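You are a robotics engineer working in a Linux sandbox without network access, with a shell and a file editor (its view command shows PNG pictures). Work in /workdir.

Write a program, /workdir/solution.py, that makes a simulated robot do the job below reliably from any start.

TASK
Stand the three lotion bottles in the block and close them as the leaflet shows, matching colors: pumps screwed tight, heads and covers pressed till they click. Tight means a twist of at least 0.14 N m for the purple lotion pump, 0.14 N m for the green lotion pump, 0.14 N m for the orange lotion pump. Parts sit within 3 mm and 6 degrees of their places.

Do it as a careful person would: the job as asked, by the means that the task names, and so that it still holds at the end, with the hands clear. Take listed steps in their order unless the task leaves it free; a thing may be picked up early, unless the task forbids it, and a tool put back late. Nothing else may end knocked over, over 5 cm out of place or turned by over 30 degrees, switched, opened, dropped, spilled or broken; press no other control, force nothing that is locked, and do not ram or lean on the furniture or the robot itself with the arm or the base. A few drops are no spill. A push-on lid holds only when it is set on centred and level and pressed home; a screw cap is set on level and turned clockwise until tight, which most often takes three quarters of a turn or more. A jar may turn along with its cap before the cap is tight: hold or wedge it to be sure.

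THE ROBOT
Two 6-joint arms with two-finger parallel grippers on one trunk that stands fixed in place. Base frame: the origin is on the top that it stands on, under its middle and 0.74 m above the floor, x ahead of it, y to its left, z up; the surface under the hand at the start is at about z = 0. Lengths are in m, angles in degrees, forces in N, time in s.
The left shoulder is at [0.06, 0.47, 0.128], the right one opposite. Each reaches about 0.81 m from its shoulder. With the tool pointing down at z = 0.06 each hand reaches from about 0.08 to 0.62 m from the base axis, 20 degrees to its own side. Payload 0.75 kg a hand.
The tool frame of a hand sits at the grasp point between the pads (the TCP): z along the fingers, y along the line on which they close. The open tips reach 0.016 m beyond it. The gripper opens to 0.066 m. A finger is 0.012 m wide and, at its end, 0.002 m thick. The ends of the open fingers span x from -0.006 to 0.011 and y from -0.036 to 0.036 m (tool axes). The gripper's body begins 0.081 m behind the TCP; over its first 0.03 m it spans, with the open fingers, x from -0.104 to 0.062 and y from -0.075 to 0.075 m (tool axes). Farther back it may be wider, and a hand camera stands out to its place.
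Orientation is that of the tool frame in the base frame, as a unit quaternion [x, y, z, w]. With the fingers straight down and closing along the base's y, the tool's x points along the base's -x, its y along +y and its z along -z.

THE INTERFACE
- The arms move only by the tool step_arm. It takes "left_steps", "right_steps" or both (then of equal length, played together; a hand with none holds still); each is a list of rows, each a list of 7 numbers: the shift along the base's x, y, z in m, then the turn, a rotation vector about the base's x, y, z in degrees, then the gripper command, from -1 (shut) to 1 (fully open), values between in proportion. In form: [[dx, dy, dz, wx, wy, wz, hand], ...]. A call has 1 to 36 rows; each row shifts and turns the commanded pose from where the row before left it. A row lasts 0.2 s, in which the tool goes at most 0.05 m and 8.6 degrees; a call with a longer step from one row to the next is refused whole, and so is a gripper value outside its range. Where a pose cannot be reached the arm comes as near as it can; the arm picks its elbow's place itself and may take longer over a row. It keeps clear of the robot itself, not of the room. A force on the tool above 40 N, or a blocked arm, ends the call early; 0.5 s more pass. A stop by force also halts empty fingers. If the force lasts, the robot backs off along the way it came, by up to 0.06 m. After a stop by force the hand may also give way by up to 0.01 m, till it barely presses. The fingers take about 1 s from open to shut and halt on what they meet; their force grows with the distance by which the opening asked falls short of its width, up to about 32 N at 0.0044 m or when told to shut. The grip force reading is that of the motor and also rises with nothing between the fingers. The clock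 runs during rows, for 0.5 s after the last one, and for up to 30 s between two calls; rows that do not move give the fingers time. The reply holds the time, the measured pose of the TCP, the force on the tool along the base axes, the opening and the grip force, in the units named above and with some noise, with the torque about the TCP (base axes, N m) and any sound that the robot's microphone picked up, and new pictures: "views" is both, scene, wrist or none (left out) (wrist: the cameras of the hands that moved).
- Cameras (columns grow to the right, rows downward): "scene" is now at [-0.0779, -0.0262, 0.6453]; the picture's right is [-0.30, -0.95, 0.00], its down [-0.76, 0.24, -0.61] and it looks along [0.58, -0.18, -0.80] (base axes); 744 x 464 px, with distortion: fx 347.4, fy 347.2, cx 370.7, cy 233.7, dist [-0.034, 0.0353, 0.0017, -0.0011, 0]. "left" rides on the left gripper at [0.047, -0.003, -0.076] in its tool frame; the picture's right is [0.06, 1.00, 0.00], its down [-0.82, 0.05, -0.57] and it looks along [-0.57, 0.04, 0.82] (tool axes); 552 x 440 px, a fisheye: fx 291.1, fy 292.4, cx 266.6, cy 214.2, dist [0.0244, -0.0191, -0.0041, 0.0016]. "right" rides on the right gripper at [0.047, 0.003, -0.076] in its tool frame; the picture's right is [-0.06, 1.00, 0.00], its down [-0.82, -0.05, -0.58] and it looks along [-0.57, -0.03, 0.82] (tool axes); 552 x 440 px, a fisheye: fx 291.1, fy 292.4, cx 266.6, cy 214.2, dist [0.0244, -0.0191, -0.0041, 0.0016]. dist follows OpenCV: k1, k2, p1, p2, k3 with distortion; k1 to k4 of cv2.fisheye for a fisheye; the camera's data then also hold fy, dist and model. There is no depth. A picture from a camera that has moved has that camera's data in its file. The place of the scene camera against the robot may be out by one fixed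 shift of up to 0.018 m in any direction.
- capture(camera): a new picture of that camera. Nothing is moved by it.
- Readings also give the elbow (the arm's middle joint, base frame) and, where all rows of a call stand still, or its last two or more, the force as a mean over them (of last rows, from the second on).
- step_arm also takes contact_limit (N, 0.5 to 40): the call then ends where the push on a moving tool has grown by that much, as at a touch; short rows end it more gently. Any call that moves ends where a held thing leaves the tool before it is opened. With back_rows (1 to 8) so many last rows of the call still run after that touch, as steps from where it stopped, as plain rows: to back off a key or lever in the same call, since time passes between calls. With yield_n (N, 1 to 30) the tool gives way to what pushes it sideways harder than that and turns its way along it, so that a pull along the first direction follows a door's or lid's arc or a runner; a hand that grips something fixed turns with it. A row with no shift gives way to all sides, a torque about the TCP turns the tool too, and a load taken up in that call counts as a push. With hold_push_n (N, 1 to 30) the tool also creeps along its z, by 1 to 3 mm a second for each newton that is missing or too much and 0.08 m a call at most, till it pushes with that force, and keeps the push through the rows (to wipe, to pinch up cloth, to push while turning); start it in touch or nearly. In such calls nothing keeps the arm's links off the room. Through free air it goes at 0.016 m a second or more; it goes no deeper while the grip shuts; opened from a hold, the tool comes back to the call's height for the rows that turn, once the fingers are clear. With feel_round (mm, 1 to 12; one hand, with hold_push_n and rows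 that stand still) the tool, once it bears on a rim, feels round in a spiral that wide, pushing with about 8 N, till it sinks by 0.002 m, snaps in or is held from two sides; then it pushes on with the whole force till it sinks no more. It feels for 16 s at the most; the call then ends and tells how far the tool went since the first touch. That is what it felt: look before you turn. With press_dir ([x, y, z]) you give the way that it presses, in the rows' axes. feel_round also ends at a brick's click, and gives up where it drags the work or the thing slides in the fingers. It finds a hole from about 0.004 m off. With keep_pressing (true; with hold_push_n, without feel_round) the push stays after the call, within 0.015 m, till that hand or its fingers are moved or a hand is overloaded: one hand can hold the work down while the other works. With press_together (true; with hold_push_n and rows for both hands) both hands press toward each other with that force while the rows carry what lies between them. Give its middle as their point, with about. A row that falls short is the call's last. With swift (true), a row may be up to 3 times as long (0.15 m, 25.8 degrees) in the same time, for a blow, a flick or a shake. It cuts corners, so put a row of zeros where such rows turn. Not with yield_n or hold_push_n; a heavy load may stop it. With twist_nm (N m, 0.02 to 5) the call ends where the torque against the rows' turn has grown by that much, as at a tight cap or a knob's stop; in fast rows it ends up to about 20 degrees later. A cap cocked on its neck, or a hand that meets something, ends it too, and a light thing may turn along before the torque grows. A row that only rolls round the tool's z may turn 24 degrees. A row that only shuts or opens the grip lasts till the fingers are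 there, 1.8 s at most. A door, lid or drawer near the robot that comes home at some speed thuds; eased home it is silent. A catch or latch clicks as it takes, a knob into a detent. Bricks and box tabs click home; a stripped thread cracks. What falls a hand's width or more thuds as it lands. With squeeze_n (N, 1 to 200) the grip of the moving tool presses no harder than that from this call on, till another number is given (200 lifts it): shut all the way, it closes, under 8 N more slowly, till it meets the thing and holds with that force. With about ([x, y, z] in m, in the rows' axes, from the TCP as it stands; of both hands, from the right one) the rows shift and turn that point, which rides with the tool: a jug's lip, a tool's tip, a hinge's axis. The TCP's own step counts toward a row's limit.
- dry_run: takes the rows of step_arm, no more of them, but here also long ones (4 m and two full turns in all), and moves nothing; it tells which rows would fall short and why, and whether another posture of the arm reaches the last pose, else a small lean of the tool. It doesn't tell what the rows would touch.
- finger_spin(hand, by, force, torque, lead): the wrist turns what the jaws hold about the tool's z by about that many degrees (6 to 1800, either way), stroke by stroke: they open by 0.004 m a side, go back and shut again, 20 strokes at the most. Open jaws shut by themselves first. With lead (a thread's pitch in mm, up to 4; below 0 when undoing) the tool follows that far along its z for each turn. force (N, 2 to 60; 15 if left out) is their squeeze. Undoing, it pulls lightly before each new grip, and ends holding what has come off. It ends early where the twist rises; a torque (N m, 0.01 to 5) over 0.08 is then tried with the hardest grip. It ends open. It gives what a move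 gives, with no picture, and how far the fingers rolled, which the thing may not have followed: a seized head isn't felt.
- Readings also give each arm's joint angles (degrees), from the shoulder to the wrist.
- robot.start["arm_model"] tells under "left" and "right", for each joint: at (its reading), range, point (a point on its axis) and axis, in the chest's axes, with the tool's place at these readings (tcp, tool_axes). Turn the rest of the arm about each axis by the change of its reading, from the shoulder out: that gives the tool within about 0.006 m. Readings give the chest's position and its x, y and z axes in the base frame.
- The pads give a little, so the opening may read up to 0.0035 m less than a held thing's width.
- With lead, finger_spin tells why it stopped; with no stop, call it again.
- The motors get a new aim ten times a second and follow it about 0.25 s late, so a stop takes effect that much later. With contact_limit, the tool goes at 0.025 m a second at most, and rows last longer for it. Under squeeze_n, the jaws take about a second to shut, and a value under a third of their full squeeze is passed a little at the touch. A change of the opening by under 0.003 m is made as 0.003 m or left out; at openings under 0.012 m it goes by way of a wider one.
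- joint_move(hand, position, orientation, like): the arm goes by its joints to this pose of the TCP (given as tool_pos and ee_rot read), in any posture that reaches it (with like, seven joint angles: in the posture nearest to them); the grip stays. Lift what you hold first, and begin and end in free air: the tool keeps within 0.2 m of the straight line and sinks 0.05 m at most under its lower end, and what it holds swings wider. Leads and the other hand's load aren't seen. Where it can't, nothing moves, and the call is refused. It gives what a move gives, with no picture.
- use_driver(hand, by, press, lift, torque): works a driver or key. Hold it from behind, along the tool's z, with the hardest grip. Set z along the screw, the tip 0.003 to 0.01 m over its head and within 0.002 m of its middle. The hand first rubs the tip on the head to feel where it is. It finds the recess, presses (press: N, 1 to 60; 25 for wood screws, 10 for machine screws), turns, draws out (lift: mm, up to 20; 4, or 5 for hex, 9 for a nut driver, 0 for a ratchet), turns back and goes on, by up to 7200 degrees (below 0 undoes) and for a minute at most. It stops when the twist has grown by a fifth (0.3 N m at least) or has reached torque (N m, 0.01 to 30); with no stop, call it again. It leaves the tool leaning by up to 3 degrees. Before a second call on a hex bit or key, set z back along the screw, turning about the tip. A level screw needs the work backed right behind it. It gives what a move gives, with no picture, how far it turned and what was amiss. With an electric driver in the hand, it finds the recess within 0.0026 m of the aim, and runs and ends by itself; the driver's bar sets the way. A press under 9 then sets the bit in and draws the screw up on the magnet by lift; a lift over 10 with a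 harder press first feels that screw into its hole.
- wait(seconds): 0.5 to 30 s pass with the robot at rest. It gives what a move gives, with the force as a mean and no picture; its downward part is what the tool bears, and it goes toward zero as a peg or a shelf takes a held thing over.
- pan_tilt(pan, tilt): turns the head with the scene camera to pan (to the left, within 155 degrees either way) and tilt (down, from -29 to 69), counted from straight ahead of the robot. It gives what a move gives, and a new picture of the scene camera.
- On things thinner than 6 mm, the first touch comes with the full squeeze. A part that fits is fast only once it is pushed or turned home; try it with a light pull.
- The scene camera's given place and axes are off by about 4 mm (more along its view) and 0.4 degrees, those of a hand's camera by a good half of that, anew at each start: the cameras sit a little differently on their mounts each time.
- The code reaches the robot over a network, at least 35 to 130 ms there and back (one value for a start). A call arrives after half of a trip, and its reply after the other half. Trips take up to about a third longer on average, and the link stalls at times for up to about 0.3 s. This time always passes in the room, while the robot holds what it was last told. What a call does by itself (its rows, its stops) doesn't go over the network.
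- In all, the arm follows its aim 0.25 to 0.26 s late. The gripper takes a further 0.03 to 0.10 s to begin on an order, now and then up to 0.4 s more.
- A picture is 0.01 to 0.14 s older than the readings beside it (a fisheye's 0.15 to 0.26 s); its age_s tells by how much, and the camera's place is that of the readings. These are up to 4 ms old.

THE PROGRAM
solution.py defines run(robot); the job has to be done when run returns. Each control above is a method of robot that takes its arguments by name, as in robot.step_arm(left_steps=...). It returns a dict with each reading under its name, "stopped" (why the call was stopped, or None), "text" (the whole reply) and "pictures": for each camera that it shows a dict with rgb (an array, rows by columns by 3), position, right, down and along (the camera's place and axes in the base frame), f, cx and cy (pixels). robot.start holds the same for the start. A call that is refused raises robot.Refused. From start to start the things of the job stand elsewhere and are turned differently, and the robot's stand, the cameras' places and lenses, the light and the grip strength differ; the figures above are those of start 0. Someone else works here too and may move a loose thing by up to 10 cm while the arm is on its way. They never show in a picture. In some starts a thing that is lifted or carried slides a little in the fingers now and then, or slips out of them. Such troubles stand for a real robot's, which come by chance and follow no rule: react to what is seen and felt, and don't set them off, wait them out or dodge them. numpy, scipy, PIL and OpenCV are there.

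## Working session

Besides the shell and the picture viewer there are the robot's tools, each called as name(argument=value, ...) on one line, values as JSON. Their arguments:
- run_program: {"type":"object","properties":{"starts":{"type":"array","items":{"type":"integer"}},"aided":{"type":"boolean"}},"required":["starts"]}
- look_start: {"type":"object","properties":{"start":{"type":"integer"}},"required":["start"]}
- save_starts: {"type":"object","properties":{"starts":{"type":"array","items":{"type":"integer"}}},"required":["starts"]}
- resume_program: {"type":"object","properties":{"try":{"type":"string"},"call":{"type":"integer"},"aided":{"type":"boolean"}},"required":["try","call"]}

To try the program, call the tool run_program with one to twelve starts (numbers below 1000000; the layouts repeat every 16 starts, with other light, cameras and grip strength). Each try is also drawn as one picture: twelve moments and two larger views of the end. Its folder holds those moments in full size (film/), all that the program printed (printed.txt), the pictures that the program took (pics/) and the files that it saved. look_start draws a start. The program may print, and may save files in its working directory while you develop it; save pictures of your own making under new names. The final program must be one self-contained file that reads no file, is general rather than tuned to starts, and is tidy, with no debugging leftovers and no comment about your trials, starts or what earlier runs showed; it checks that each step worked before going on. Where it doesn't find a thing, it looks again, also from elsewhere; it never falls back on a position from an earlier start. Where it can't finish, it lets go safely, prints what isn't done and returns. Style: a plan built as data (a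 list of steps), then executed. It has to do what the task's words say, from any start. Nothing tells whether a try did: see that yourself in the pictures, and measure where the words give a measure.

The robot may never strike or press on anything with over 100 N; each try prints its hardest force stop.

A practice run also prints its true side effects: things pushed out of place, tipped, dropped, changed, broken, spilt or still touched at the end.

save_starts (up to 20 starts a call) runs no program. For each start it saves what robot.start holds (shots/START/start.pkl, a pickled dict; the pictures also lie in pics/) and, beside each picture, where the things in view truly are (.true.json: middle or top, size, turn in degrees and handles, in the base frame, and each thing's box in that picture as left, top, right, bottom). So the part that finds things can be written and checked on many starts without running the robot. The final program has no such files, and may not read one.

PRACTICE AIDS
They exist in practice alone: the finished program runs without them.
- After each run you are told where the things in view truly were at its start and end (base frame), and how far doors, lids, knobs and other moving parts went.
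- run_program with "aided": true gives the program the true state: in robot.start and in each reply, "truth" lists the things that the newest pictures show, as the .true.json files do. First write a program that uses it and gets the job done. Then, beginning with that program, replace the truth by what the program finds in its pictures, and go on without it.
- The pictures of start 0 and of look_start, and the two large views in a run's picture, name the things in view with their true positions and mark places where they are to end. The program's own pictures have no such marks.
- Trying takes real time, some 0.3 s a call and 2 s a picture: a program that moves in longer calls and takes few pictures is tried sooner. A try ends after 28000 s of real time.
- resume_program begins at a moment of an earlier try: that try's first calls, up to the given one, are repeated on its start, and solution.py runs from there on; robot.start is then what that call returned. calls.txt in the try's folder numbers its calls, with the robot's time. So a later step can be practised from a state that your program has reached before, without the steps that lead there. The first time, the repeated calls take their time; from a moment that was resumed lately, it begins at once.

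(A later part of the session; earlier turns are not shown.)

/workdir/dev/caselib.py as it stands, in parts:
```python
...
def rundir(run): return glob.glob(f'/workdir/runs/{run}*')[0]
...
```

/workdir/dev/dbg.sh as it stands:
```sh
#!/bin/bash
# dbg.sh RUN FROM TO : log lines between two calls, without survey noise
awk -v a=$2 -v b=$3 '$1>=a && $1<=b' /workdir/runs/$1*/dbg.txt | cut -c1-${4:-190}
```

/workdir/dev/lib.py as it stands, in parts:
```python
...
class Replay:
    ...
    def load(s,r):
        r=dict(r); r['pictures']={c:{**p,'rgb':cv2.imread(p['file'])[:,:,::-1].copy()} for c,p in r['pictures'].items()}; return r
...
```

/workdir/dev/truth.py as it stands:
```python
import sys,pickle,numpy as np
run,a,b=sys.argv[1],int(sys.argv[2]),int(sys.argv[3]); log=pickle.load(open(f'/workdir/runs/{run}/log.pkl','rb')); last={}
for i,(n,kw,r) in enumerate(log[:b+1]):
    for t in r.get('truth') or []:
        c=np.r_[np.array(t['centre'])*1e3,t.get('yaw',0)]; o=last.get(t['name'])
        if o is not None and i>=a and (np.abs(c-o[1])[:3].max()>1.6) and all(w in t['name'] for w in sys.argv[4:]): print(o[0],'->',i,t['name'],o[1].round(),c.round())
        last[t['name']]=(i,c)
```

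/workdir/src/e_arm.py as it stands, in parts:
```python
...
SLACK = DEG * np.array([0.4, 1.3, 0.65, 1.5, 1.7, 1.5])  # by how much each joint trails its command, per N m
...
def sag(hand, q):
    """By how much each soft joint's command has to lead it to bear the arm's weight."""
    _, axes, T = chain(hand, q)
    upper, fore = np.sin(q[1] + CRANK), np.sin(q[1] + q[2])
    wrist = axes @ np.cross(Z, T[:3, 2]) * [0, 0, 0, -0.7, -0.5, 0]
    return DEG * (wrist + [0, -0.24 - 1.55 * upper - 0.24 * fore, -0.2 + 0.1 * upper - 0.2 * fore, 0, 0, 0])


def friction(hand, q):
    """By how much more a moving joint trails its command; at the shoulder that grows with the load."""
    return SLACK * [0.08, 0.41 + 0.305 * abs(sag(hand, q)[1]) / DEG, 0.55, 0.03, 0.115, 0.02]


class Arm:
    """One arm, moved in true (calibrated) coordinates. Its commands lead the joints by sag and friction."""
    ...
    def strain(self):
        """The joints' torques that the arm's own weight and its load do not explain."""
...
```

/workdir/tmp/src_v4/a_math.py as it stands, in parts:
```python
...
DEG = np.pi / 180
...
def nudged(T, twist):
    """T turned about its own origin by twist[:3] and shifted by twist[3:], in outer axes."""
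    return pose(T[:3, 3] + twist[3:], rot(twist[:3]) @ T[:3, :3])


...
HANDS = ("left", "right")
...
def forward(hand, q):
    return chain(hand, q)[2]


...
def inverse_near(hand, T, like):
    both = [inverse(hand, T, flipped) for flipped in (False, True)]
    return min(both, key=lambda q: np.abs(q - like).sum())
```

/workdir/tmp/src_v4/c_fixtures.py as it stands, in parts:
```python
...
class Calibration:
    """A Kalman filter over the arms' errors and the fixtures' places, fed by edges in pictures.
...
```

View /workdir/tmp/m1.png

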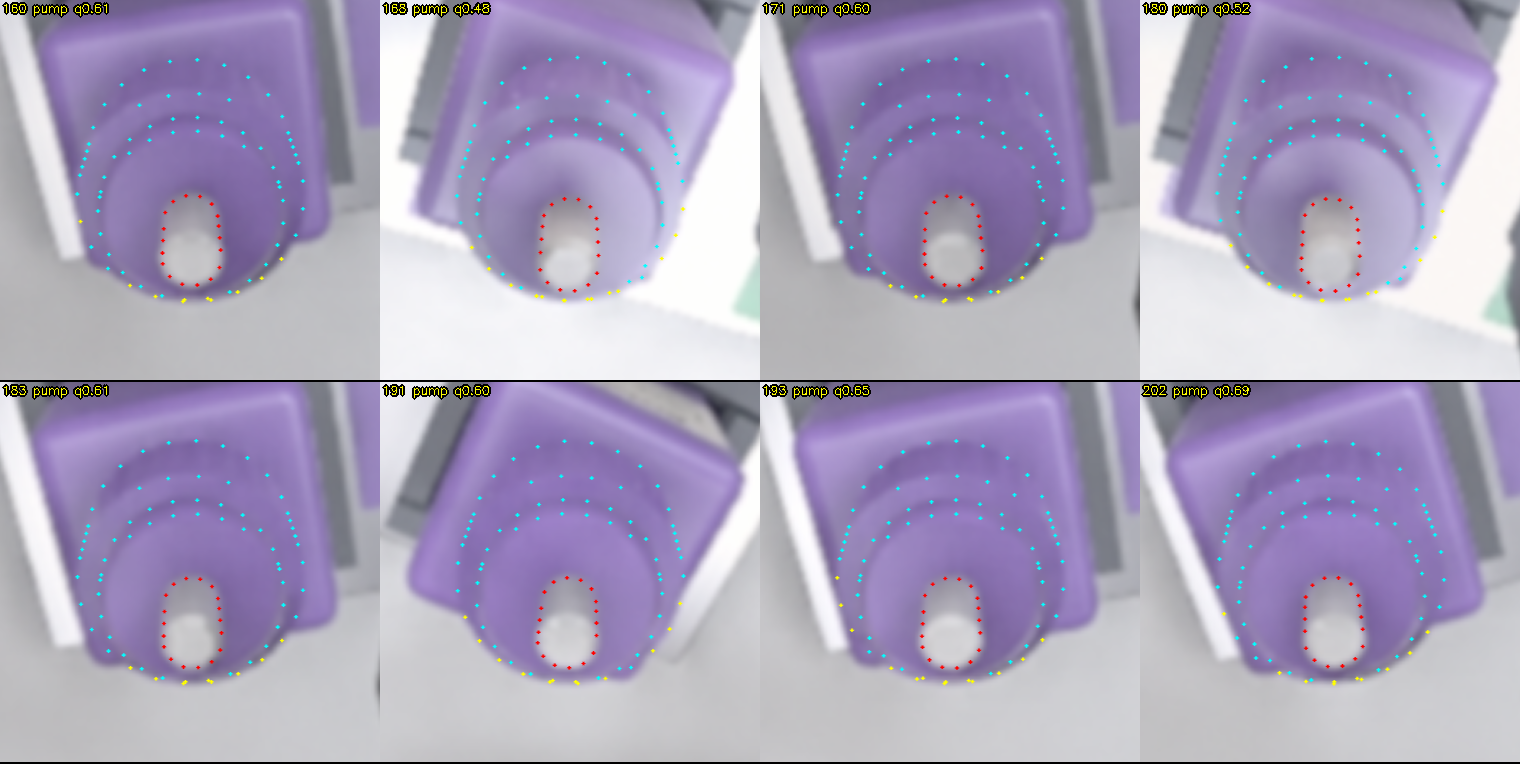

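```bash
cd /workdir && for r in runs/025_*; do echo -n "$(basename $r): "; awk '/===== (place|screw)/{if(s!="" ){printf "%s(%s)=%d ", c, s, t}; s=""; t=0; if($4=="screw"){c=substr($5,1,1); if(seen[c]++){c=""}}else{c=""}} / stroke /{if(c!=""){s=s" "$6 (index($0,"torque grew")?"!":(index($0,"stopped")?"?":"")); t+=$6}} END{print ""}' $r/dbg.txt; done; grep -n "trouble in" runs/025_*/dbg.txt | grep -v "screwed down\|no free way\|was not found\|no hand can" | sed 's/runs.025_start//; s/dbg.txt:[0-9]*://' | cut -c1-120
```

```text
025_start32: o( 240 240 60! 7!)=547 p( 240 240 60! 7!)=547 
025_start34: g( 240 240 60! 0!)=540 p( 240 240 60! 7!)=547 o( 240 240 52! 7!)=539 
025_start35: o( 240 240 60! 7!)=547 g( 240 240 60! 7!)=547 p( 240 240 52! 7!)=539 
025_start36: o( 240)=240 g( 240 240 60! 7!)=547 
025_start37: p( 240 240 52! 7!)=539 g( 240 240 52! 7!)=539 o( 240 240)=480 
025_start38: p( 240 240 60! 7!)=547 g( 240 240 60! 7!)=547 
025_start39: g( 240 240 67! 7!)=554 p( 240 240)=480 o( 240 240 60! 7!)=547 
025_start40: p( 240 240)=480 o( 240)=240 
025_start42: p( 240 240 60! 7!)=547 o( 240 240 60! 7!)=547 g( 240 240)=480 
025_start43: p( 240 240 60! 7!)=547 o( 90 90 90 90 90 90)=540 g( 240 240 52! 7!)=539 
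025_start44: g( 150! 240 150! 7!)=547 p( 240 240 52! 7!)=539 o( 240 240 60! 7!)=547 
025_start46: p( 240 240 52! 7!)=539 o( 240 240 52! 7!)=539 g( 240 240 75! 0!)=555 
32/236    trouble in settle : the hand could not be brought into place
32/236    trouble in execute : the hand could not be brought into place
32/552    trouble in settle : the hand could not be brought into place
32/552    trouble in execute : the hand could not be brought into place
34/145    trouble in settle : the hand could not be brought into place
34/145    trouble in execute : the hand could not be brought into place
34/572    trouble in move : a pose is out of reach
34/760    trouble in settle : the hand could not be brought into place
34/760    trouble in execute : the hand could not be brought into place
34/760    trouble in move : a pose is out of reach
35/101    trouble in execute : the green bottle is not where it should be
36/63    trouble in travel : the left arm was stopped: stopped in row 31 (left hand): the held thing left the tool; the 
36/63    trouble in carry_to : the left arm was stopped: stopped in row 31 (left hand): the held thing left the tool; th
36/63    trouble in execute : the left arm was stopped: stopped in row 31 (left hand): the held thing left the tool; the
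36/64    trouble in travel : the left arm was stopped: stopped in row 8 (left hand): the held thing left the tool; the c
36/456    trouble in move : a pose is out of reach
36/456    trouble in execute : a pose is out of reach
36/456    trouble in move : a pose is out of reach
36/737    trouble in move : a pose is out of reach
36/899    trouble in move : a pose is out of reach
36/1064    trouble in move : a pose is out of reach
36/1226    trouble in move : a pose is out of reach
36/1380    trouble in move : a pose is out of reach
37/395    trouble in move : the left arm was stopped: stopped in row 13 (left hand): the held thing left the tool; the c
37/395    trouble in execute : the left arm was stopped: stopped in row 13 (left hand): the held thing left the tool; th
37/638    trouble in settle : the hand could not be brought into place
37/638    trouble in execute : the hand could not be brought into place
37/821    trouble in move : a pose is out of reach
38/115    trouble in move : the left arm was stopped: stopped in row 9 (left hand): the held thing left the tool; the co
38/115    trouble in execute : the left arm was stopped: stopped in row 9 (left hand): the held thing left the tool; the
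38/386    trouble in settle : the hand could not be brought into place
38/386    trouble in execute : the hand could not be brought into place
38/804    trouble in move : a pose is out of reach
38/1053    trouble in move : a pose is out of reach
39/476    trouble in execute : the purple pump is not where it should be
39/829    trouble in carry_to : the block is not where it was
39/829    trouble in execute : the block is not where it was
40/228    trouble in execute : the fingers did not close on the purple pump as they should
40/366    trouble in move : a pose is out of reach
40/366    trouble in execute : a pose is out of reach
40/366    trouble in move : a pose is out of reach
40/517    trouble in move : a pose is out of reach
40/791    trouble in settle : the hand could not be brought into place
40/791    trouble in execute : the hand could not be brought into place
40/791    trouble in move : a pose is out of reach
40/1002    trouble in move : a pose is out of reach
40/1057    trouble in settle : the hand could not be brought into place
40/1057    trouble in execute : the hand could not be brought into place
42/439    trouble in move : a pose is out of reach
42/439    trouble in execute : a pose is out of reach
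42/439    trouble in move : a pose is out of reach
42/677    trouble in move : a pose is out of reach
43/354    trouble in settle : the hand could not be brought into place
43/354    trouble in execute : the hand could not be brought into place
43/661    trouble in settle : the hand could not be brought into place
43/661    trouble in execute : the hand could not be brought into place
46/348    trouble in move : a pose is out of reach
```

```bash
cd /workdir && d(){ sh dev/dbg.sh 025_start$1 $2 $3 150; echo; }; d 32 229 236; d 34 138 145; d 37 630 638; d 38 380 386;  d 43 348 354; d 36 448 456; d 42 433 439; d 40 360 366
```

```text
229    look 1 bl 137/147 bo 22/22 ra 33/40 stray [-0.2 -0.1 0.1][-0.0 0.0 -0.0]
229 refit green pump q0.57 [0.8 -0.2 0.0][-0.0 0.0 0.1]
230    move [-0.0 0.6 -1.0][-0.3 -0.0 0.2] [2.2, 2.4, 2.9]
230    settle 0 [-0.0 0.6 -1.0][-0.3 -0.0 0.2]
231    move [-0.1 2.7 1.5][0.3 -0.1 -0.1] [5.2, 8.5, 0.6]
236    trouble in settle : the hand could not be brought into place
236    trouble in execute : the hand could not be brought into place

139 t426 felt green bottle 0 [-1.0 0.3 16.5][-0.1 0.2 -0.7] F [4.8, -6.6, 9.3] T [0.11, 0.12, 0.09] heard None | None
140    move [0.0 0.8 11.7][-0.9 -0.7 -0.3] [0.2, -0.3, -3.4]
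141    travel left [359.8 94.4 112.0] [0.9 -0.5 -0.5][0.2 -0.1 -0.1]
142    look 1 bl 118/122 bo 11/13 ra 10/17 stray [-0.0 0.1 0.1][0.0 0.0 -0.0]
142 hold green bottle q0.23 tool axes [-0.4 -0.3 0.3][0.2 0.2 -0.0] w40.7
142 release lean 2 c0.05 q [51.7 27.9 72.4 0.4 82.9 -128.1]
143    move [-0.5 0.4 3.7][-0.4 -0.3 -0.1] [4.6, -5.0, -1.2]
144    move [0.4 -1.2 4.4][-0.2 -0.1 -0.1] [-6.3, 7.4, 1.8]
145    trouble in settle : the hand could not be brought into place
145    trouble in execute : the hand could not be brought into place

631    move [-0.1 0.7 -9.4][0.8 0.5 -0.0] [-5.2, 8.2, -3.7]
632    look 1 bl 126/135 bo 46/46 ra 43/64 stray [0.0 0.1 0.0][0.0 -0.0 0.0]
632 refit orange pump q0.14 [-0.2 -0.2 0.8][0.0 -0.0 0.0]
632 strokeplan left lean 0 count 33
634    travel left [354.3 6.1 153.5] [-0.9 0.8 15.9][-0.4 -0.1 -0.1]
635    look 1 bl 141/148 bo 63/63 ra 26/30 stray [0.1 -0.1 0.1][0.0 -0.0 -0.0]
635 refit orange pump q0.17 [-0.5 0.5 0.0][-0.0 -0.0 -0.0]
636    move [0.3 -0.4 12.6][-1.3 -0.9 0.1] [5.0, -6.2, 7.3]
638    trouble in settle : the hand could not be brought into place
638    trouble in execute : the hand could not be brought into place

380    look 1 bl 44/46 bo 29/29 ra 46/59 stray [-0.1 -0.1 0.0][-0.0 0.0 0.0]
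380 refit orange pump q0.93 [-0.2 0.1 0.3][-0.4 -0.2 -0.0]
380 t1046 ===== screw orange pump
380 strokeplan left lean 0 count 33
382    travel left [359.2 7.3 153.5] [-2.0 2.0 2.7][-0.7 0.1 0.1]
383    look 1 bl 126/137 bo 61/61 ra 14/21 stray [0.0 -0.1 -0.1][-0.0 -0.0 -0.0]
383 refit orange pump q0.75 [0.3 -0.9 0.2][0.1 -0.0 -0.1]
384    move [1.8 0.5 -4.1][0.4 0.4 0.3] [-6.6, 10.2, -2.8]
386    trouble in settle : the hand could not be brought into place
386    trouble in execute : the hand could not be brought into place

348    move [0.2 -0.7 -1.7][-0.1 0.2 0.1] [6.0, 7.9, 2.8]
348    settle 0 [0.2 -0.7 -1.7][-0.1 0.2 0.1]
349    move [1.4 -1.3 -0.5][-0.2 -0.0 -0.2] [5.4, 7.9, 1.4]
354    trouble in settle : the hand could not be brought into place
354    trouble in execute : the hand could not be brought into place

448    move [0.3 -0.7 0.7][-0.3 -0.1 0.2] [6.2, -8.8, 1.7]
453    settle 5 [0.3 0.6 -1.2][0.1 0.0 0.1]
455 t1370 stroke orange pump 240 [0.9 -2.3 8.6][1.6 -0.6 0.4] F [2.1, -3.1, -0.5] T [-0.29, -0.08, 0.04] heard None | None
456    trouble in move : a pose is out of reach
456    trouble in execute : a pose is out of reach
456    trouble in move : a pose is out of reach

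436    settle 5 [-0.4 -0.5 0.8][-0.3 0.2 -0.3]
438 t1188 stroke green pump 240 [1.9 1.6 10.6][-0.6 1.8 0.2] F [2.9, 3.7, 1.0] T [-0.03, -0.04, 0.07] heard None | None
439    trouble in move : a pose is out of reach
439    trouble in execute : a pose is out of reach
439    trouble in move : a pose is out of reach

363    settle 5 [0.9 0.1 -1.0][0.0 -0.1 -0.1]
365 t1138 stroke orange pump 240 [1.9 -0.3 11.2][1.1 -0.6 0.5] F [2.6, -4.9, 0.7] T [-0.14, -0.1, 0.02] heard None | None
366    trouble in move : a pose is out of reach
366    trouble in execute : a pose is out of reach
366    trouble in move : a pose is out of reach
```

```bash
cd /workdir && cat dev/calls.py; python3 dev/calls.py 025_start42 425 439 | cut -c1-220; sh dev/dbg.sh 025_start42 418 439 170
```

```text
import sys,pickle,numpy as np
run,a,b=sys.argv[1],int(sys.argv[2]),int(sys.argv[3])
log=pickle.load(open(f'/workdir/runs/{run}/log.pkl','rb'))
for i in range(a,min(b+1,len(log))):
    n,kw,r=log[i]
    h='left' if 'left_steps' in kw else 'right'
    s=np.array(kw.get(h+'_steps',[[0]*7]))
    o={k:v for k,v in kw.items() if 'steps' not in k}
    print(i,h[0],len(s),np.round(s[:,:3].sum(0)*1e3,1),np.round(s[:,3:6].sum(0),0),'g%.2f'%s[-1,6],o or '', 'z%.4f'%r[h+'_tool_pos'][2],'w%.1f gf%.0f'%(r[h+'_gripper_width']*1e3,r[h+'_gripper_force']),r.get(h+'_mean force',r[h+'_force']),r[h+'_torque'],r.get('heard') or '',(r['stopped'] or '')[:90], 'pic' if r['pictures'] else '')
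425 l 20 [ 54.  256.8 103.6] [ -5.   2. 100.] g0.39  z0.2631 w46.0 gf0 [5.4, -3.6, 3.0] [0.07, 0.12, 0.01]   
426 l 19 [-96.1 166.8 -21.8] [-2.  2. 80.] g0.39  z0.2511 w46.0 gf0 [3.29, -1.01, 2.62] [0.0, 0.12, 0.02]   
427 r 22 [104.7 215.4   0. ] [ -1.  -2. 101.] g0.39  z0.2460 w45.0 gf0 [-5.9, -4.0, -3.4] [0.08, -0.12, -0.03]   
428 r 21 [-61.3 203.9 -88.8] [-4. -2. 80.] g0.39  z0.1582 w45.0 gf0 [-2.63, -5.15, -1.36] [0.08, -0.07, 0.01]   
429 r 2 [0. 0. 0.] [0. 0. 0.] g0.39 {'views': 'wrist'} z0.1580 w45.0 gf0 [-2.77, -4.75, -1.37] [0.11, -0.06, 0.01]   pic
430 r 6 [-0.4 -0.1  2.4] [ 2. -1. -0.] g0.39  z0.1398 w45.0 gf0 [6.57, 9.98, 2.53] [-0.11, 0.03, -0.01]   
431 r 8 [  1.6   1.4 -48.1] [-2.  2. -0.] g0.39  z0.1154 w45.0 gf0 [1.3, 2.12, 2.39] [-0.12, 0.08, 0.01]   
432 r 4 [ 1.  -1.5 23.8] [ 2. -2. -0.] g0.39  z0.1150 w45.0 gf0 [5.05, 9.2, 1.33] [-0.06, 0.06, -0.02]   
433 r 4 [ 0.5 -0.6 -2.2] [-0.  0. -0.] g0.39  z0.1131 w45.0 gf0 [5.48, 10.02, 1.79] [-0.1, 0.07, -0.02]   
434 r 4 [  0.8   0.5 -19.1] [-2.  1. -0.] g0.39  z0.1129 w45.0 gf0 [-1.83, -2.79, -0.48] [0.05, 0.03, 0.02]   
435 r 4 [0.5 1.  0. ] [0. 0. 0.] g0.39  z0.1122 w45.0 gf0 [-5.14, -7.83, -2.32] [0.16, -0.06, -0.01]   
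436 r 4 [-0.2 -0.1 24.5] [ 2. -1.  0.] g0.39  z0.1154 w45.0 gf0 [-1.68, -1.86, -3.14] [0.17, -0.06, 0.03]   
437 r 3 [0. 0. 0.] [0. 0. 0.] g-1.00 {'squeeze_n': 200} z0.1162 w29.1 gf33 [-0.96, -1.46, -0.69] [0.13, 0.0, -0.02]   
438 r 35 [ 0. -0. -0.] [   3.    5. -240.] g-1.00 {'twist_nm': 0.2} z0.1268 w29.1 gf33 [2.73, 3.56, -0.76] [-0.03, -0.04, 0.07]   
439 r 3 [0. 0. 0.] [0. 0. 0.] g0.39  z0.1283 w46.0 gf0 [-4.32, -7.2, -2.74] [0.17, -0.05, 0.03]   
419    settle 2 [0.0 1.0 0.6][0.1 0.1 -0.0]
421 t1142 stroke green pump 240 [-1.1 -1.6 20.2][-0.3 -0.6 0.2] F [-0.3, -2.2, 4.5] T [0.12, 0.1, 0.05] heard None | None
423    move [1.0 1.3 -7.9][1.0 0.1 -0.1] [-5.3, 9.8, -3.3]
424    look 1 bl 152/154 bo 23/24 ra 37/55 stray [-0.1 0.0 0.0][0.0 0.0 0.0]
424 refit green pump q0.51 [0.2 -0.5 0.2][0.0 0.1 -0.0]
424 strokeplan right lean 0 count 33
426    travel left [300.0 420.0 250.0] [2.4 -2.2 2.1][0.8 0.7 -0.3]
428    travel right [343.6 -3.4 153.5] [0.4 0.1 3.9][0.3 -0.4 0.2]
429    look 1 bl 135/137 bo 19/19 ra 28/37 stray [0.1 -0.0 0.1][-0.0 -0.0 0.0]
429 refit green pump q0.57 [0.1 0.1 0.1][-0.0 0.0 0.1]
430    move [-1.1 -0.4 1.3][0.2 -0.2 0.2] [6.7, 10.2, 2.3]
430    settle 0 [-1.1 -0.4 1.3][0.2 -0.2 0.2]
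431    move [-0.8 1.3 -0.8][-0.1 0.2 -0.2] [2.5, 1.7, 2.5]
436    settle 5 [-0.4 -0.5 0.8][-0.3 0.2 -0.3]
438 t1188 stroke green pump 240 [1.9 1.6 10.6][-0.6 1.8 0.2] F [2.9, 3.7, 1.0] T [-0.03, -0.04, 0.07] heard None | None
439    trouble in move : a pose is out of reach
439    trouble in execute : a pose is out of reach
439    trouble in move : a pose is out of reach
```

```bash
cd /workdir/dev && cat > joints.py <<'EOF'
"""joints.py RUN A B: per call, joint angles, command minus angle (less sag), strain, lead"""
from caselib import *
def walk(run):
    log=pickle.load(open(rundir(run)+'/log.pkl','rb'))
    class L: state=None
    cal=Calibration(); arms={h:Arm(L,h,cal) for h in HANDS}; L.state=log[0][2]
    cmd={h:forward(h,arms[h].q) for h in HANDS}; exact={h:True for h in HANDS}
    for i,(n,kw,r) in enumerate(log):
        if n!='step_arm' or 'refused' in r: continue
        L.state=r; h='left' if 'left_steps' in kw else 'right'; a=arms[h]
        for row in kw[h+'_steps']: cmd[h]=nudged(cmd[h],np.r_[np.array(row[3:6])*DEG,row[:3]])
        if r['stopped']: cmd[h]=forward(h,a.q)
        if 'hold_push_n' in kw: exact[h]=False
        if r['stopped']: exact[h]=True
        yield i,h,a,cmd[h],exact[h],kw,r
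if __name__=='__main__':
    run,A,B=sys.argv[1],int(sys.argv[2]),int(sys.argv[3]); q0={}
    for i,h,a,cmd,exact,kw,r in walk(run):
        if A<=i<=B and h+'_mean force' in r:
            q=a.q; q0.setdefault(h,q)
            print(i,h[0],len(kw[h+'_steps']),'dq',(q-q0[h])/DEG,'cmd-q',((inverse_near(h,cmd,q)-q-sag(h,q))/DEG)[:5],'*'*exact,'-S*strain',(-SLACK*a.strain()/DEG)[:5],'fr',(friction(h,q)/DEG)[1:3]); q0[h]=q
EOF
python3 joints.py 025_start42 412 439 | sed 's/  */ /g'
```

```text
412 l 20 dq [0. 0. 0. 0. 0. 0.] cmd-q [ 0.03 2.61 -0.81 0.48 0.83] * -S*strain [-0.02 1.1 -0.16 -0.01 -0.01] fr [1.23 0.36]
413 l 2 dq [ 0.01 0.04 -0.08 -0. 0.03 0.01] cmd-q [ 0.03 2.57 -0.73 0.48 0.79] * -S*strain [ 0.02 1.19 -0.02 -0.04 0.07] fr [1.23 0.36]
414 l 6 dq [-0.03 -0.55 3.7 0.35 -3.37 0.08] cmd-q [-0.07 -0.05 0.66 0.52 -0.03] * -S*strain [ 0.02 -1.7 0.02 0.07 -0.13] fr [1.23 0.36]
415 l 4 dq [ 0.03 -0.21 1.61 0.23 -1.04 -0.11] cmd-q [-0.11 0.73 -0.09 0.27 0.62] * -S*strain [-0.01 -0.47 0.29 0.06 -0.08] fr [1.23 0.36]
416 l 4 dq [-0.06 -0.28 0.22 -0.11 -0.06 0.08] cmd-q [-0.14 1.11 -1.61 0.04 1.46] * -S*strain [-0.06 -0.68 -0.33 -0.1 0.21] fr [1.23 0.36]
417 l 8 dq [ 0.04 -0.41 4.08 -0.34 -3.91 0.01] cmd-q [-0.2 0.74 -0.63 0.24 0.82] * -S*strain [-0.05 -1.1 0.21 -0.02 -0.15] fr [1.23 0.36]
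418 l 4 dq [-0.1 0.24 1.07 0.23 -0.96 -0.09] cmd-q [-0.15 3.17 -1.34 0.24 1.4 ] * -S*strain [-0.06 1.06 0.35 0.05 -0.22] fr [1.23 0.36]
419 l 4 dq [-0.03 -0.26 -0.2 0. 0.47 -0.03] cmd-q [-0.11 0.86 -1.85 0.23 1.56] * -S*strain [-0.09 -1.03 -0.33 0.04 0.19] fr [1.23 0.36]
420 l 3 dq [ 0.03 -0.07 -0.01 -0.11 -0.04 0.03] cmd-q [-0.14 0.93 -1.84 0.34 1.6 ] * -S*strain [ 0.01 -0.14 -0.01 0.02 0.06] fr [1.23 0.36]
421 l 35 dq [ 0.31 0.09 -4.03 -0.34 3.4 -239.54] cmd-q [-0.52 -0.9 5.39 0.9 -4.7 ] * -S*strain [-0.23 3.37 0.91 -0.03 -0.26] fr [1.23 0.36]
422 l 3 dq [-0.03 0.06 -0.11 0.1 0.11 -0.02] cmd-q [-0.49 -0.96 5.5 0.8 -4.81] * -S*strain [0. 0.08 0.01 0.08 0.01] fr [1.23 0.36]
423 l 8 dq [ 0.01 3.96 -13.6 -0.44 10.59 -0.24] cmd-q [-0.48 -2.37 8.6 1.23 -6.47] * -S*strain [-0.02 1.48 0.08 -0.04 0.22] fr [1.25 0.36]
424 l 2 dq [-0.01 0.05 -0.12 -0. 0.07 -0.01] cmd-q [-0.47 -2.42 8.72 1.23 -6.53] * -S*strain [-0.01 1.39 0.07 -0.04 0.21] fr [1.25 0.36]
426 l 19 dq [-47.02 -67.79 79.36 0.19 -11.16 132.76] cmd-q [ 1.12 -1.26 2.75 -1.61 -2.29] * -S*strain [-0.02 -0.53 0.43 -0.04 -0.2 ] fr [0.63 0.36]
428 r 21 dq [0. 0. 0. 0. 0. 0.] cmd-q [-0.24 -0.96 6.79 1.19 -4.86] * -S*strain [0.1 1.28 0.07 0.02 0.18] fr [1.23 0.36]
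429 r 2 dq [ 0.01 -0. 0.05 -0. -0.04 0.01] cmd-q [-0.26 -0.95 6.75 1.19 -4.82] * -S*strain [ 0.02 1.22 0.07 -0.01 0.21] fr [1.23 0.36]
430 r 6 dq [ 0.08 -1.36 6.04 0.04 -4.52 0.08] cmd-q [-0.37 -2.24 5.07 1.34 -4.13] * -S*strain [ 0.09 -1.24 0.19 0.05 -0.19] fr [1.22 0.36]
431 r 8 dq [-0. 0.6 3.58 0.2 -3.64 0.35] cmd-q [-0.46 0.44 4.7 1.2 -4.05] * -S*strain [-0. 1.31 0.39 -0.01 -0.25] fr [1.23 0.36]
432 r 4 dq [ 0. -0.46 0.91 -0.04 -0.62 -0. ] cmd-q [-0.58 -2.23 4.98 1.11 -4.23] * -S*strain [-0.1 -1.31 0.17 -0.03 -0.14] fr [1.23 0.36]
433 r 4 dq [-0.07 -0.17 0.67 0.06 -0.6 -0.07] cmd-q [-0.59 -1.99 4.58 1.06 -3.83] * -S*strain [-0.12 -1.23 0.25 -0.01 -0.21] fr [1.22 0.36]
434 r 4 dq [ 0.01 0.05 -0.06 -0.12 0.2 0.01] cmd-q [-0.59 0.61 3.42 0.99 -3.2 ] * -S*strain [-0.03 0.88 -0.02 -0.08 0.05] fr [1.22 0.36]
435 r 4 dq [-0.01 0.25 -0.33 0.04 0.24 0.1 ] cmd-q [-0.56 0.72 3.09 0.97 -3.14] * -S*strain [-0.06 1.19 -0.25 -0.05 0.29] fr [1.23 0.36]
436 r 4 dq [-0.05 -0.03 -0.56 -0. 0.59 -0.05] cmd-q [-0.51 -2.02 4.06 1.01 -3.95] * -S*strain [-0.11 -1.03 -0.44 -0.06 0.3 ] fr [1.23 0.36]
437 r 3 dq [-0.03 -0.06 -0.04 -0.04 -0.05 -0.03] cmd-q [-0.49 -1.97 4.1 1.05 -3.89] * -S*strain [-0. 0.47 -0.01 -0.1 0.19] fr [1.23 0.36]
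438 r 35 dq [ -0.5 3.18 -7.89 1.17 6.19 239.45] cmd-q [-0.15 0.57 1.57 0.33 -0.79] * -S*strain [ 0.06 -1.31 -0.22 0.06 -0.01] fr [1.24 0.36]
439 r 3 dq [-0.04 0.08 -0.44 0. 0.36 -0.03] cmd-q [-0.11 0.49 2. 0.33 -1.15] * -S*strain [ 0.03 0.81 -0.17 -0.08 0.29] fr [1.24 0.36]
```

```bash
cd /workdir && python3 dev/truth.py 025_start42 400 460 green; python3 dev/calls.py 025_start42 418 423 | cut -c1-200; grep -h " stroke " runs/025_*/dbg.txt | awk '{print $6, $9}' | sed 's/\]\[.*//' | awk '$1>30{b=int(($2+100.5)/2)*2-100; h[b]++} END{for(k in h) print k, h[k]}' | sort -n | tr '\n' ';'; python3 - <<'EOF'
import pickle,numpy as np
log=pickle.load(open('/workdir/runs/025_start42/log.pkl','rb'))
for c in (421,438):
    s=np.array(log[c][1][[k for k in log[c][1] if 'steps' in k][0]]); print(c); print(np.round(np.cumsum(s[:,:3],0)*1e3,1)[::2].T); print(log[c][2]['text'][:900])
EOF
```

```text
399 -> 400 green lotion pump [349.  -3. 164. -35.] [349.  -1. 162. -35.]
400 -> 401 green lotion pump [349.  -1. 162. -35.] [348.   0. 102. -36.]
402 -> 403 green lotion pump [348.   0. 101. -36.] [347.  -1.  99. -36.]
404 -> 405 green lotion pump [348.  -1. 100. -35.] [349.  -1.  96. -36.]
405 -> 406 green lotion pump [349.  -1.  96. -36.] [349.  -1.  86. -36.]
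420 -> 421 green lotion bottle [348.  -1.  63. -89.] [ 348.   -2.   86. -100.]
420 -> 421 green lotion pump [348.  -1.  86. -36.] [348.  -2. 107.  84.]
421 -> 422 green lotion bottle [ 348.   -2.   86. -100.] [348.  -1.  63. -90.]
421 -> 422 green lotion pump [348.  -2. 107.  84.] [348.  -1.  84.  94.]
437 -> 438 green lotion bottle [348.  -2.  63. -90.] [349.  -1.  76. -89.]
437 -> 438 green lotion pump [348.  -2.  84.  94.] [ 349.   -1.   95. -146.]
438 -> 439 green lotion bottle [349.  -1.  76. -89.] [348.  -2.  63. -90.]
438 -> 439 green lotion pump [ 349.   -1.   95. -146.] [ 348.   -2.   81. -146.]
418 l 4 [ -0.5   0.1 -27.7] [2. 2. 0.] g0.39  z0.1097 w46.0 gf0 [1.16, -2.49, 2.08] [0.13, 0.04, 0.02]   
419 l 4 [ 0.2 -0.5 28.6] [-2. -1. -0.] g0.39  z0.1133 w46.0 gf0 [-0.49, 0.09, -2.29] [-0.08, -0.08, -0.03]   
420 l 3 [0. 0. 0.] [0. 0. 0.] g-1.00 {'squeeze_n': 200} z0.1140 w29.1 gf33 [0.76, -1.29, -0.3] [-0.02, -0.03, 0.03]   
421 l 35 [ 0. -0. -0.] [   6.  -11. -240.] g-1.00 {'twist_nm': 0.2} z0.1342 w29.1 gf33 [0.02, -2.25, 5.19] [0.12, 0.1, 0.05]   
422 l 3 [0. 0. 0.] [0. 0. 0.] g0.39  z0.1342 w46.0 gf0 [0.46, -0.83, -0.1] [0.02, -0.05, 0.03]   
423 l 8 [-0.5  0.5 30.6] [ 1.  0. -0.] g0.39  z0.1660 w46.0 gf0 [-5.09, 8.39, -2.95] [-0.12, -0.05, -0.03]   
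-2 54;0 24;2 4;4 7;6 2;8 6;10 4;12 1;14 1;20 1;421
[[ 0.  0.  0.  0.  0.  0.  0.  0.  0.  0.  0.  0.  0.  0.  0.  0.  0.  0.]
 [ 0.  0.  0.  0. -0.  0.  0.  0.  0.  0. -0. -0. -0. -0. -0. -0. -0. -0.]
 [-0. -0. -0. -0. -0. -0. -0. -0. -0. -0. -0. -0. -0. -0. -0. -0. -0. -0.]]
time: 1142.5
left_tool_pos: [0.3457, -0.0045, 0.1342]
left_ee_rot: [1.0, 0.011, 0.008, 0.01]
left_force: [-0.3, -2.2, 4.5]
left_mean force: [0.02, -2.25, 5.19]
left_torque: [0.12, 0.1, 0.05]
left_gripper_width: 0.0291
left_gripper_force: 32.9
left_joint angles: [59.1, 43.8, 0.0, 40.4, -0.3, 94.4, -119.7]
left_elbow: [0.1891, 0.255, 0.3029]
right_tool_pos: [0.3047, -0.4201, 0.2466]
right_ee_rot: [-0.006, 1.0, -0.002, 0.003]
right_force: [1.9, 0.5, 0.3]
right_mean force: [1.48, 0.48, -0.11]
right_torque: [0.01, -0.05, -0.03]
right_gripper_width: 0.0481
right_gripper_force: 0.1
right_joint angles: [11.8, -20.8, 0.0, 107.5, -0.3, 93.0, 11.0]
right_elbow: [0.0099, -0.4798, 0.4302]
left joints allow a turn about the tool's z of: [50.0, -290.0]
chest position: [-0.0, -0.0, 0.1281]
chest axes: [[1.0, 0.0, 0.0], [0.0, 1.0, 0.0], [0.0, 0.0, 1.0]]
head pan, tilt: [5.6, 54.1]
438
[[ 0.  0.  0.  0.  0.  0.  0.  0.  0.  0.  0.  0.  0.  0.  0.  0.  0.  0.]
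 [-0. -0. -0. -0. -0.  0.  0.  0.  0.  0.  0.  0.  0. -0. -0. -0. -0. -0.]
 [-0. -0. -0. -0. -0. -0. -0. -0. -0. -0. -0. -0. -0. -0. -0. -0. -0. -0.]]
time: 1188.4
left_tool_pos: [0.3061, 0.4194, 0.2509]
left_ee_rot: [-0.008, 1.0, 0.003, 0.003]
left_force: [0.8, -0.6, 0.3]
left_mean force: [0.59, 0.12, 0.25]
left_torque: [0.0, 0.01, -0.02]
left_gripper_width: 0.046
left_gripper_force: 0.1
left_joint angles: [11.9, -20.4, 0.0, 106.5, -0.4, 93.7, 12.8]
left_elbow: [0.012, 0.48, 0.43]
right_tool_pos: [0.3503, -0.0002, 0.1268]
right_ee_rot: [0.492, 0.87, -0.012, -0.012]
right_force: [2.9, 3.7, 1.0]
right_mean force: [2.73, 3.56, -0.76]
right_torque: [-0.03, -0.04, 0.07]
right_gripper_width: 0.0291
right_gripper_force: 32.9
right_joint angles: [57.8, 46.9, 0.0, 36.0, 1.4, 98.6, 116.9]
right_elbow: [0.199, -0.2502, 0.29]
right joints allow a turn about the tool's z of: [50.0, -290.0]
chest position: [-0.0, -0.0, 0.1281]
chest axes: [[1.0, 0.0, 0.0], [0.0, 1.0, 0.0], [0.0, 0.0, 1.0]]
head pan, tilt: [5.6, 54.1]
```

```bash
cd /workdir/dev && cat > t56.py <<'EOF'
from joints import *
rows=[]
for run in sys.argv[1:]:
    prev={}
    for i,h,a,cmd,exact,kw,r in walk(run):
        if h+'_mean force' not in r: prev.pop(h,None); continue
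        q=a.q; s=-SLACK*a.strain()/DEG; st=np.array(kw[h+'_steps']); still=not st[:,:6].any()
        if h in prev and still and 'hold_push_n' not in kw:
            p=prev[h]; jaw=abs(p[2]-st[-1,6])>.01
            rows.append((jaw*(1 if st[-1,6]<p[2] else 2),p[1][1],s[1],(q-p[0])[1]/DEG,p[1][2],s[2],(q-p[0])[2]/DEG,i,q[2]/DEG))
        prev[h]=(q,s,st[-1,6])
rows=np.array(rows)
for k,n in enumerate(('still','shut','open')):
    r=rows[rows[:,0]==k]; A=np.c_[r[:,1],np.ones(len(r))]; y=r[:,2]+r[:,3]; c=np.linalg.lstsq(A,y,rcond=None)[0]
    print(n,len(r),'shoulder: after+dq = %.2f*before + %.2f, sd %.2f'%(*c,np.std(y-A@c)),'dq sd %.2f'%r[:,3].std())
    if k: print(r[:14,[1,2,3,4,5,6,7,8]])
EOF
python3 t56.py 025_start42 025_start44
```

```text
still 678 shoulder: after+dq = 0.99*before + -0.01, sd 0.78 dq sd 0.09
shut 94 shoulder: after+dq = 1.32*before + 0.65, sd 0.70 dq sd 0.14
[[  0.99   1.86   0.     0.4    0.79   0.23  57.   112.44]
 [ -1.05  -0.81  -0.06   0.35   0.27   0.05  82.    89.41]
 [  1.18   1.8    0.14   0.39   0.58  -0.06 103.    73.54]
 [  1.04   2.34   0.13   0.33   0.69   0.1  127.   103.78]
 [  0.64   2.79   0.06   0.33   1.2   -0.02 147.   100.79]
 [  0.99   1.    -0.05  -0.42  -0.2    0.07 167.    75.48]
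 [  1.09   2.66   0.02   0.37   0.72   0.06 178.    75.31]
 [  0.53   0.77  -0.03  -0.29   0.2    0.05 191.    75.31]
 [  1.     1.08   0.08   0.44   0.15  -0.11 201.    75.2 ]
 [  1.01   2.31   0.01   0.42   0.65   0.04 263.   103.73]
 [  1.16   3.04   0.26   0.44   0.93  -0.06 284.    75.26]
 [  0.95   2.11  -0.     0.32   0.77   0.07 297.    75.08]
 [ -1.02  -0.81  -0.02   0.19   0.21   0.   309.    75.14]
 [ -0.97  -0.72  -0.03   0.34   0.21   0.01 320.    75.01]]
open 54 shoulder: after+dq = 0.31*before + 0.03, sd 0.61 dq sd 0.28
[[  2.18   0.17   0.06   0.55   0.2    0.22  73.    63.32]
 [  1.87   0.49   0.07   0.51   0.24  -0.1   94.    76.59]
 [  2.3    0.31  -0.01   0.2    0.12   0.03 118.    80.63]
 [  0.33   1.14   0.12  -0.29  -0.31  -0.09 138.    80.31]
 [  3.87   0.39  -0.02   0.54  -0.04  -0.03 158.    85.3 ]
 [  0.28   0.69   0.01  -0.13  -0.19  -0.03 169.    75.43]
 [  3.84   0.4    0.04   1.42  -0.3   -0.13 180.    74.04]
 [ -0.74  -0.65  -0.07   0.39   0.39   0.1  209.   106.9 ]
 [  0.5    0.32   0.03  -0.06  -0.03  -0.05 276.    73.23]
 [  2.91   0.46  -0.     1.23   0.1    0.01 286.    74.87]
 [  0.05   0.64   0.05   0.31   0.26  -0.02 299.    74.19]
 [  0.79   0.81   0.2    0.35   0.27  -0.05 386.   131.61]
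 [  0.62   0.52   0.01  -0.15  -0.1   -0.04 408.    72.21]
 [  3.37   0.08   0.06   0.91   0.01  -0.11 422.    40.55]]
```

```bash
cd /workdir; python3 dev/calls.py 025_start42 175 181 | cut -c1-200; python3 dev/truth.py 025_start42 160 202 purple
```

```text
175 l 6 [ -1.2   0.  -36.8] [ 2.  2. -0.] g0.39  z0.1348 w46.0 gf0 [0.83, -0.64, 2.02] [0.12, 0.01, 0.0]   
176 l 8 [ -0.5   0.2 -19.3] [-0. -0. -0.] g0.39  z0.1159 w46.0 gf0 [1.12, -0.92, 2.08] [0.06, 0.05, 0.01]   
177 l 4 [ 0.7 -0.7 -1.6] [-0. -0.  0.] g0.39  z0.1136 w46.0 gf0 [0.92, -0.76, 1.88] [0.08, 0.09, 0.01]   
178 l 3 [0. 0. 0.] [0. 0. 0.] g-1.00 {'squeeze_n': 200} z0.1131 w29.1 gf33 [-0.34, 0.24, 3.43] [0.02, -0.13, -0.03]   
179 l 35 [ 0. -0.  0.] [   2.   -4. -240.] g-1.00 {'twist_nm': 0.2} z0.1113 w28.9 gf33 [1.57, -2.25, 6.46] [-0.05, -0.04, 0.06]   
180 l 3 [0. 0. 0.] [0. 0. 0.] g0.39  z0.1116 w46.0 gf0 [-1.97, 2.71, -1.35] [-0.04, -0.07, 0.01]   
181 l 8 [-1.2  1.  52.6] [-1. -1. -0.] g0.39  z0.1445 w46.0 gf0 [-0.09, 0.8, -2.81] [-0.07, -0.05, 0.0]   
167 -> 168 purple lotion pump [ 348.   84.   86. -150.] [347.  83.  84. -29.]
```

```bash
cd /workdir/dev && j(){ python3 joints.py 025_start$1 $2 $3 | sed 's/  */ /g; s/cmd-q.*-S/S/'; python3 calls.py 025_start$1 $2 $3 | cut -c1-130; }; j 32 229 236; j 38 382 386; j 43 348 354
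```

```text
229 r 2 dq [0. 0. 0. 0. 0. 0.] S*strain [-0.05 1.19 0.21 0.01 -0.2 ] fr [1.22 0.36]
230 r 6 dq [ 0.24 0.71 2.55 -0.77 -2.38 0.02] S*strain [ 0.04 1.22 0.38 -0.03 -0.16] fr [1.22 0.36]
231 r 8 dq [ 0.03 -0.44 4.59 0.3 -4.64 0.41] S*strain [-0.02 -1.44 0.17 0. -0.18] fr [1.22 0.36]
232 r 4 dq [ 0. -0.37 1.59 -0.16 -0.78 0.26] S*strain [-0.04 -0.86 0.22 -0.02 0.19] fr [1.22 0.36]
233 r 4 dq [-0.14 -0.2 -0.56 0.09 0.43 -0.55] S*strain [-0.04 -1.23 -0.41 0.04 0.15] fr [1.21 0.36]
234 r 4 dq [-0.19 0.03 1.86 0.15 -1.48 -0.32] S*strain [ 0.04 2.1 0.67 -0.04 0.27] fr [1.21 0.36]
235 r 4 dq [ 0. 0.13 -1.41 -0.25 0.84 -0.03] S*strain [ 0.03 0.91 -0.28 -0.01 0.1 ] fr [1.22 0.36]
236 r 4 dq [ 0.25 -0.13 -0.87 -0.12 0.77 0.2 ] S*strain [ 0.05 1.06 -0.25 -0.04 0.16] fr [1.21 0.36]
229 r 2 [0. 0. 0.] [0. 0. 0.] g0.39 {'views': 'wrist'} z0.1599 w45.2 gf0 [-0.39, -0.11, 1.22] [-0.1, 0.06, -0.01]   pic
230 r 6 [  0.6   0.5 -20.1] [-1. -0. -0.] g0.39  z0.1398 w45.2 gf0 [1.62, 2.02, 2.35] [-0.07, 0.07, 0.0]   
231 r 8 [-0.3 -0.2  1.8] [ 2. -1. -1.] g0.39  z0.1201 w45.2 gf0 [5.95, 8.94, 1.39] [-0.09, 0.06, -0.04]   
232 r 4 [-0.3 -2.5 -6.1] [-1.  0. -0.] g0.39  z0.1153 w45.2 gf0 [4.13, 6.33, 0.63] [0.1, -0.05, 0.0]   
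233 r 4 [1.8 1.  8. ] [ 1. -1.  0.] g0.39  z0.1201 w45.2 gf0 [-0.44, -0.24, -2.61] [0.06, -0.07, -0.02]   
234 r 4 [ -0.5  -0.6 -30.1] [-2.  2. -0.] g0.39  z0.1102 w45.2 gf0 [1.15, 1.26, 2.69] [0.15, -0.07, 0.03]   
235 r 4 [ 1.2  3.8 12.5] [ 1. -1.  0.] g0.39  z0.1163 w45.2 gf0 [-4.16, -6.15, -1.92] [0.05, -0.03, -0.02]   
236 r 4 [-2.   0.3  3.4] [ 0. -0.  0.] g0.39  z0.1221 w45.2 gf0 [-4.35, -6.71, -2.06] [0.09, -0.03, -0.01]   
382 l 19 dq [0. 0. 0. 0. 0. 0.] S*strain [-0.06 1.19 -0.18 -0.07 0.14] fr [1.22 0.36]
383 l 2 dq [-0.02 0.05 -0.12 0. 0.06 -0.02] S*strain [-0.09 1.23 -0.13 0.01 0.16] fr [1.22 0.36]
384 l 6 dq [-0.07 2.05 0.62 -0.37 -1.54 0.08] S*strain [-0.03 1.45 0.01 -0.01 0.19] fr [1.24 0.36]
385 l 4 dq [-0.01 -1.09 0.69 0.03 -0.64 -0.26] S*strain [-0.01 -1.36 0.12 0.05 -0.19] fr [1.23 0.36]
386 l 4 dq [ 0.33 0.09 1.55 -0.13 -1.06 0.1 ] S*strain [ 0.08 0.58 0.31 -0. -0.22] fr [1.23 0.36]
382 l 19 [ 22.1  12.6 -34.6] [26. 14. 69.] g0.39  z0.1543 w47.5 gf0 [-5.31, 8.29, -3.1] [-0.09, -0.01, -0.07]   
383 l 2 [0. 0. 0.] [0. 0. 0.] g0.39 {'views': 'wrist'} z0.1544 w47.5 gf0 [-5.08, 7.56, -2.75] [-0.07, -0.06, -0.03]   pic
384 l 6 [  1.8  -3.3 -21.1] [ 1. -0. -0.] g0.39  z0.1315 w47.5 gf0 [-3.96, 6.12, -1.41] [-0.1, -0.05, 0.01]   
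385 l 4 [-2.7 -0.3 27.7] [-3. -2. -0.] g0.39  z0.1384 w47.5 gf0 [6.26, -10.24, 2.33] [0.11, 0.03, 0.02]   
386 l 4 [ -1.3  -2.3 -27. ] [ 2.  1. -0.] g0.39  z0.1295 w47.5 gf0 [3.0, -4.16, 2.36] [0.11, 0.07, -0.01]   
348 r 6 dq [0. 0. 0. 0. 0. 0.] S*strain [ 0.02 -1.32 0.09 -0.12 -0.22] fr [1.23 0.36]
349 r 8 dq [ 0.08 -0.08 4.16 -0.24 -4.17 0.09] S*strain [-0.02 -0.8 0.23 -0.04 -0.2 ] fr [1.23 0.36]
350 r 4 dq [ 0.37 -0.29 0.67 -0.02 -0.49 -0.03] S*strain [-0.07 -1.12 0.19 -0.01 -0.17] fr [1.23 0.36]
351 r 4 dq [ 0. 0.15 -0. -0.01 -0.26 0.09] S*strain [-0.04 1.11 -0.01 -0. 0.18] fr [1.23 0.36]
352 r 4 dq [-0.3 0.02 -0.09 0.34 -0.2 -0.14] S*strain [-0.02 1.09 0.2 0.03 0.1 ] fr [1.23 0.36]
353 r 4 dq [ 0.05 -0.04 -0.59 -0.25 0.42 0.05] S*strain [ 0.08 0.39 -0.13 0.04 -0.22] fr [1.23 0.36]
354 r 4 dq [-0.03 0.03 1.4 0.1 -0.41 -0.03] S*strain [ 0.01 0.97 0.21 -0.01 0.01] fr [1.23 0.36]
348 r 6 [  1.6  -0.5 -22.5] [-1. -0.  0.] g0.39  z0.1328 w45.8 gf0 [6.04, 8.6, 1.75] [-0.06, 0.14, -0.01]   
349 r 8 [ -0.5   2.9 -22.7] [-0. -0.  0.] g0.39  z0.1119 w45.8 gf0 [5.23, 7.7, 1.65] [-0.08, 0.09, 0.01]   
350 r 4 [-2.2  1.4  2.5] [ 0. -0.  0.] g0.39  z0.1112 w45.8 gf0 [5.41, 8.35, 1.37] [-0.08, 0.06, 0.04]   
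351 r 4 [  2.4   1.3 -20.5] [-1.  1. -0.] g0.39  z0.1098 w45.8 gf0 [-2.79, -3.79, -0.74] [0.09, -0.06, 0.0]   
352 r 4 [1.6 0.1 1.6] [ 0.  0. -0.] g0.39  z0.1101 w45.8 gf0 [-0.46, -0.53, 0.63] [0.04, -0.05, 0.0]   
353 r 4 [0.  0.7 7.2] [ 0. -0.  0.] g0.39  z0.1136 w45.8 gf0 [-0.99, -2.02, -0.52] [-0.12, 0.05, -0.01]   
354 r 4 [ -1.6  -2.6 -13.6] [-1.  1. -0.] g0.39  z0.1057 w45.8 gf0 [0.14, 0.11, 0.85] [0.01, 0.0, 0.0]   
```

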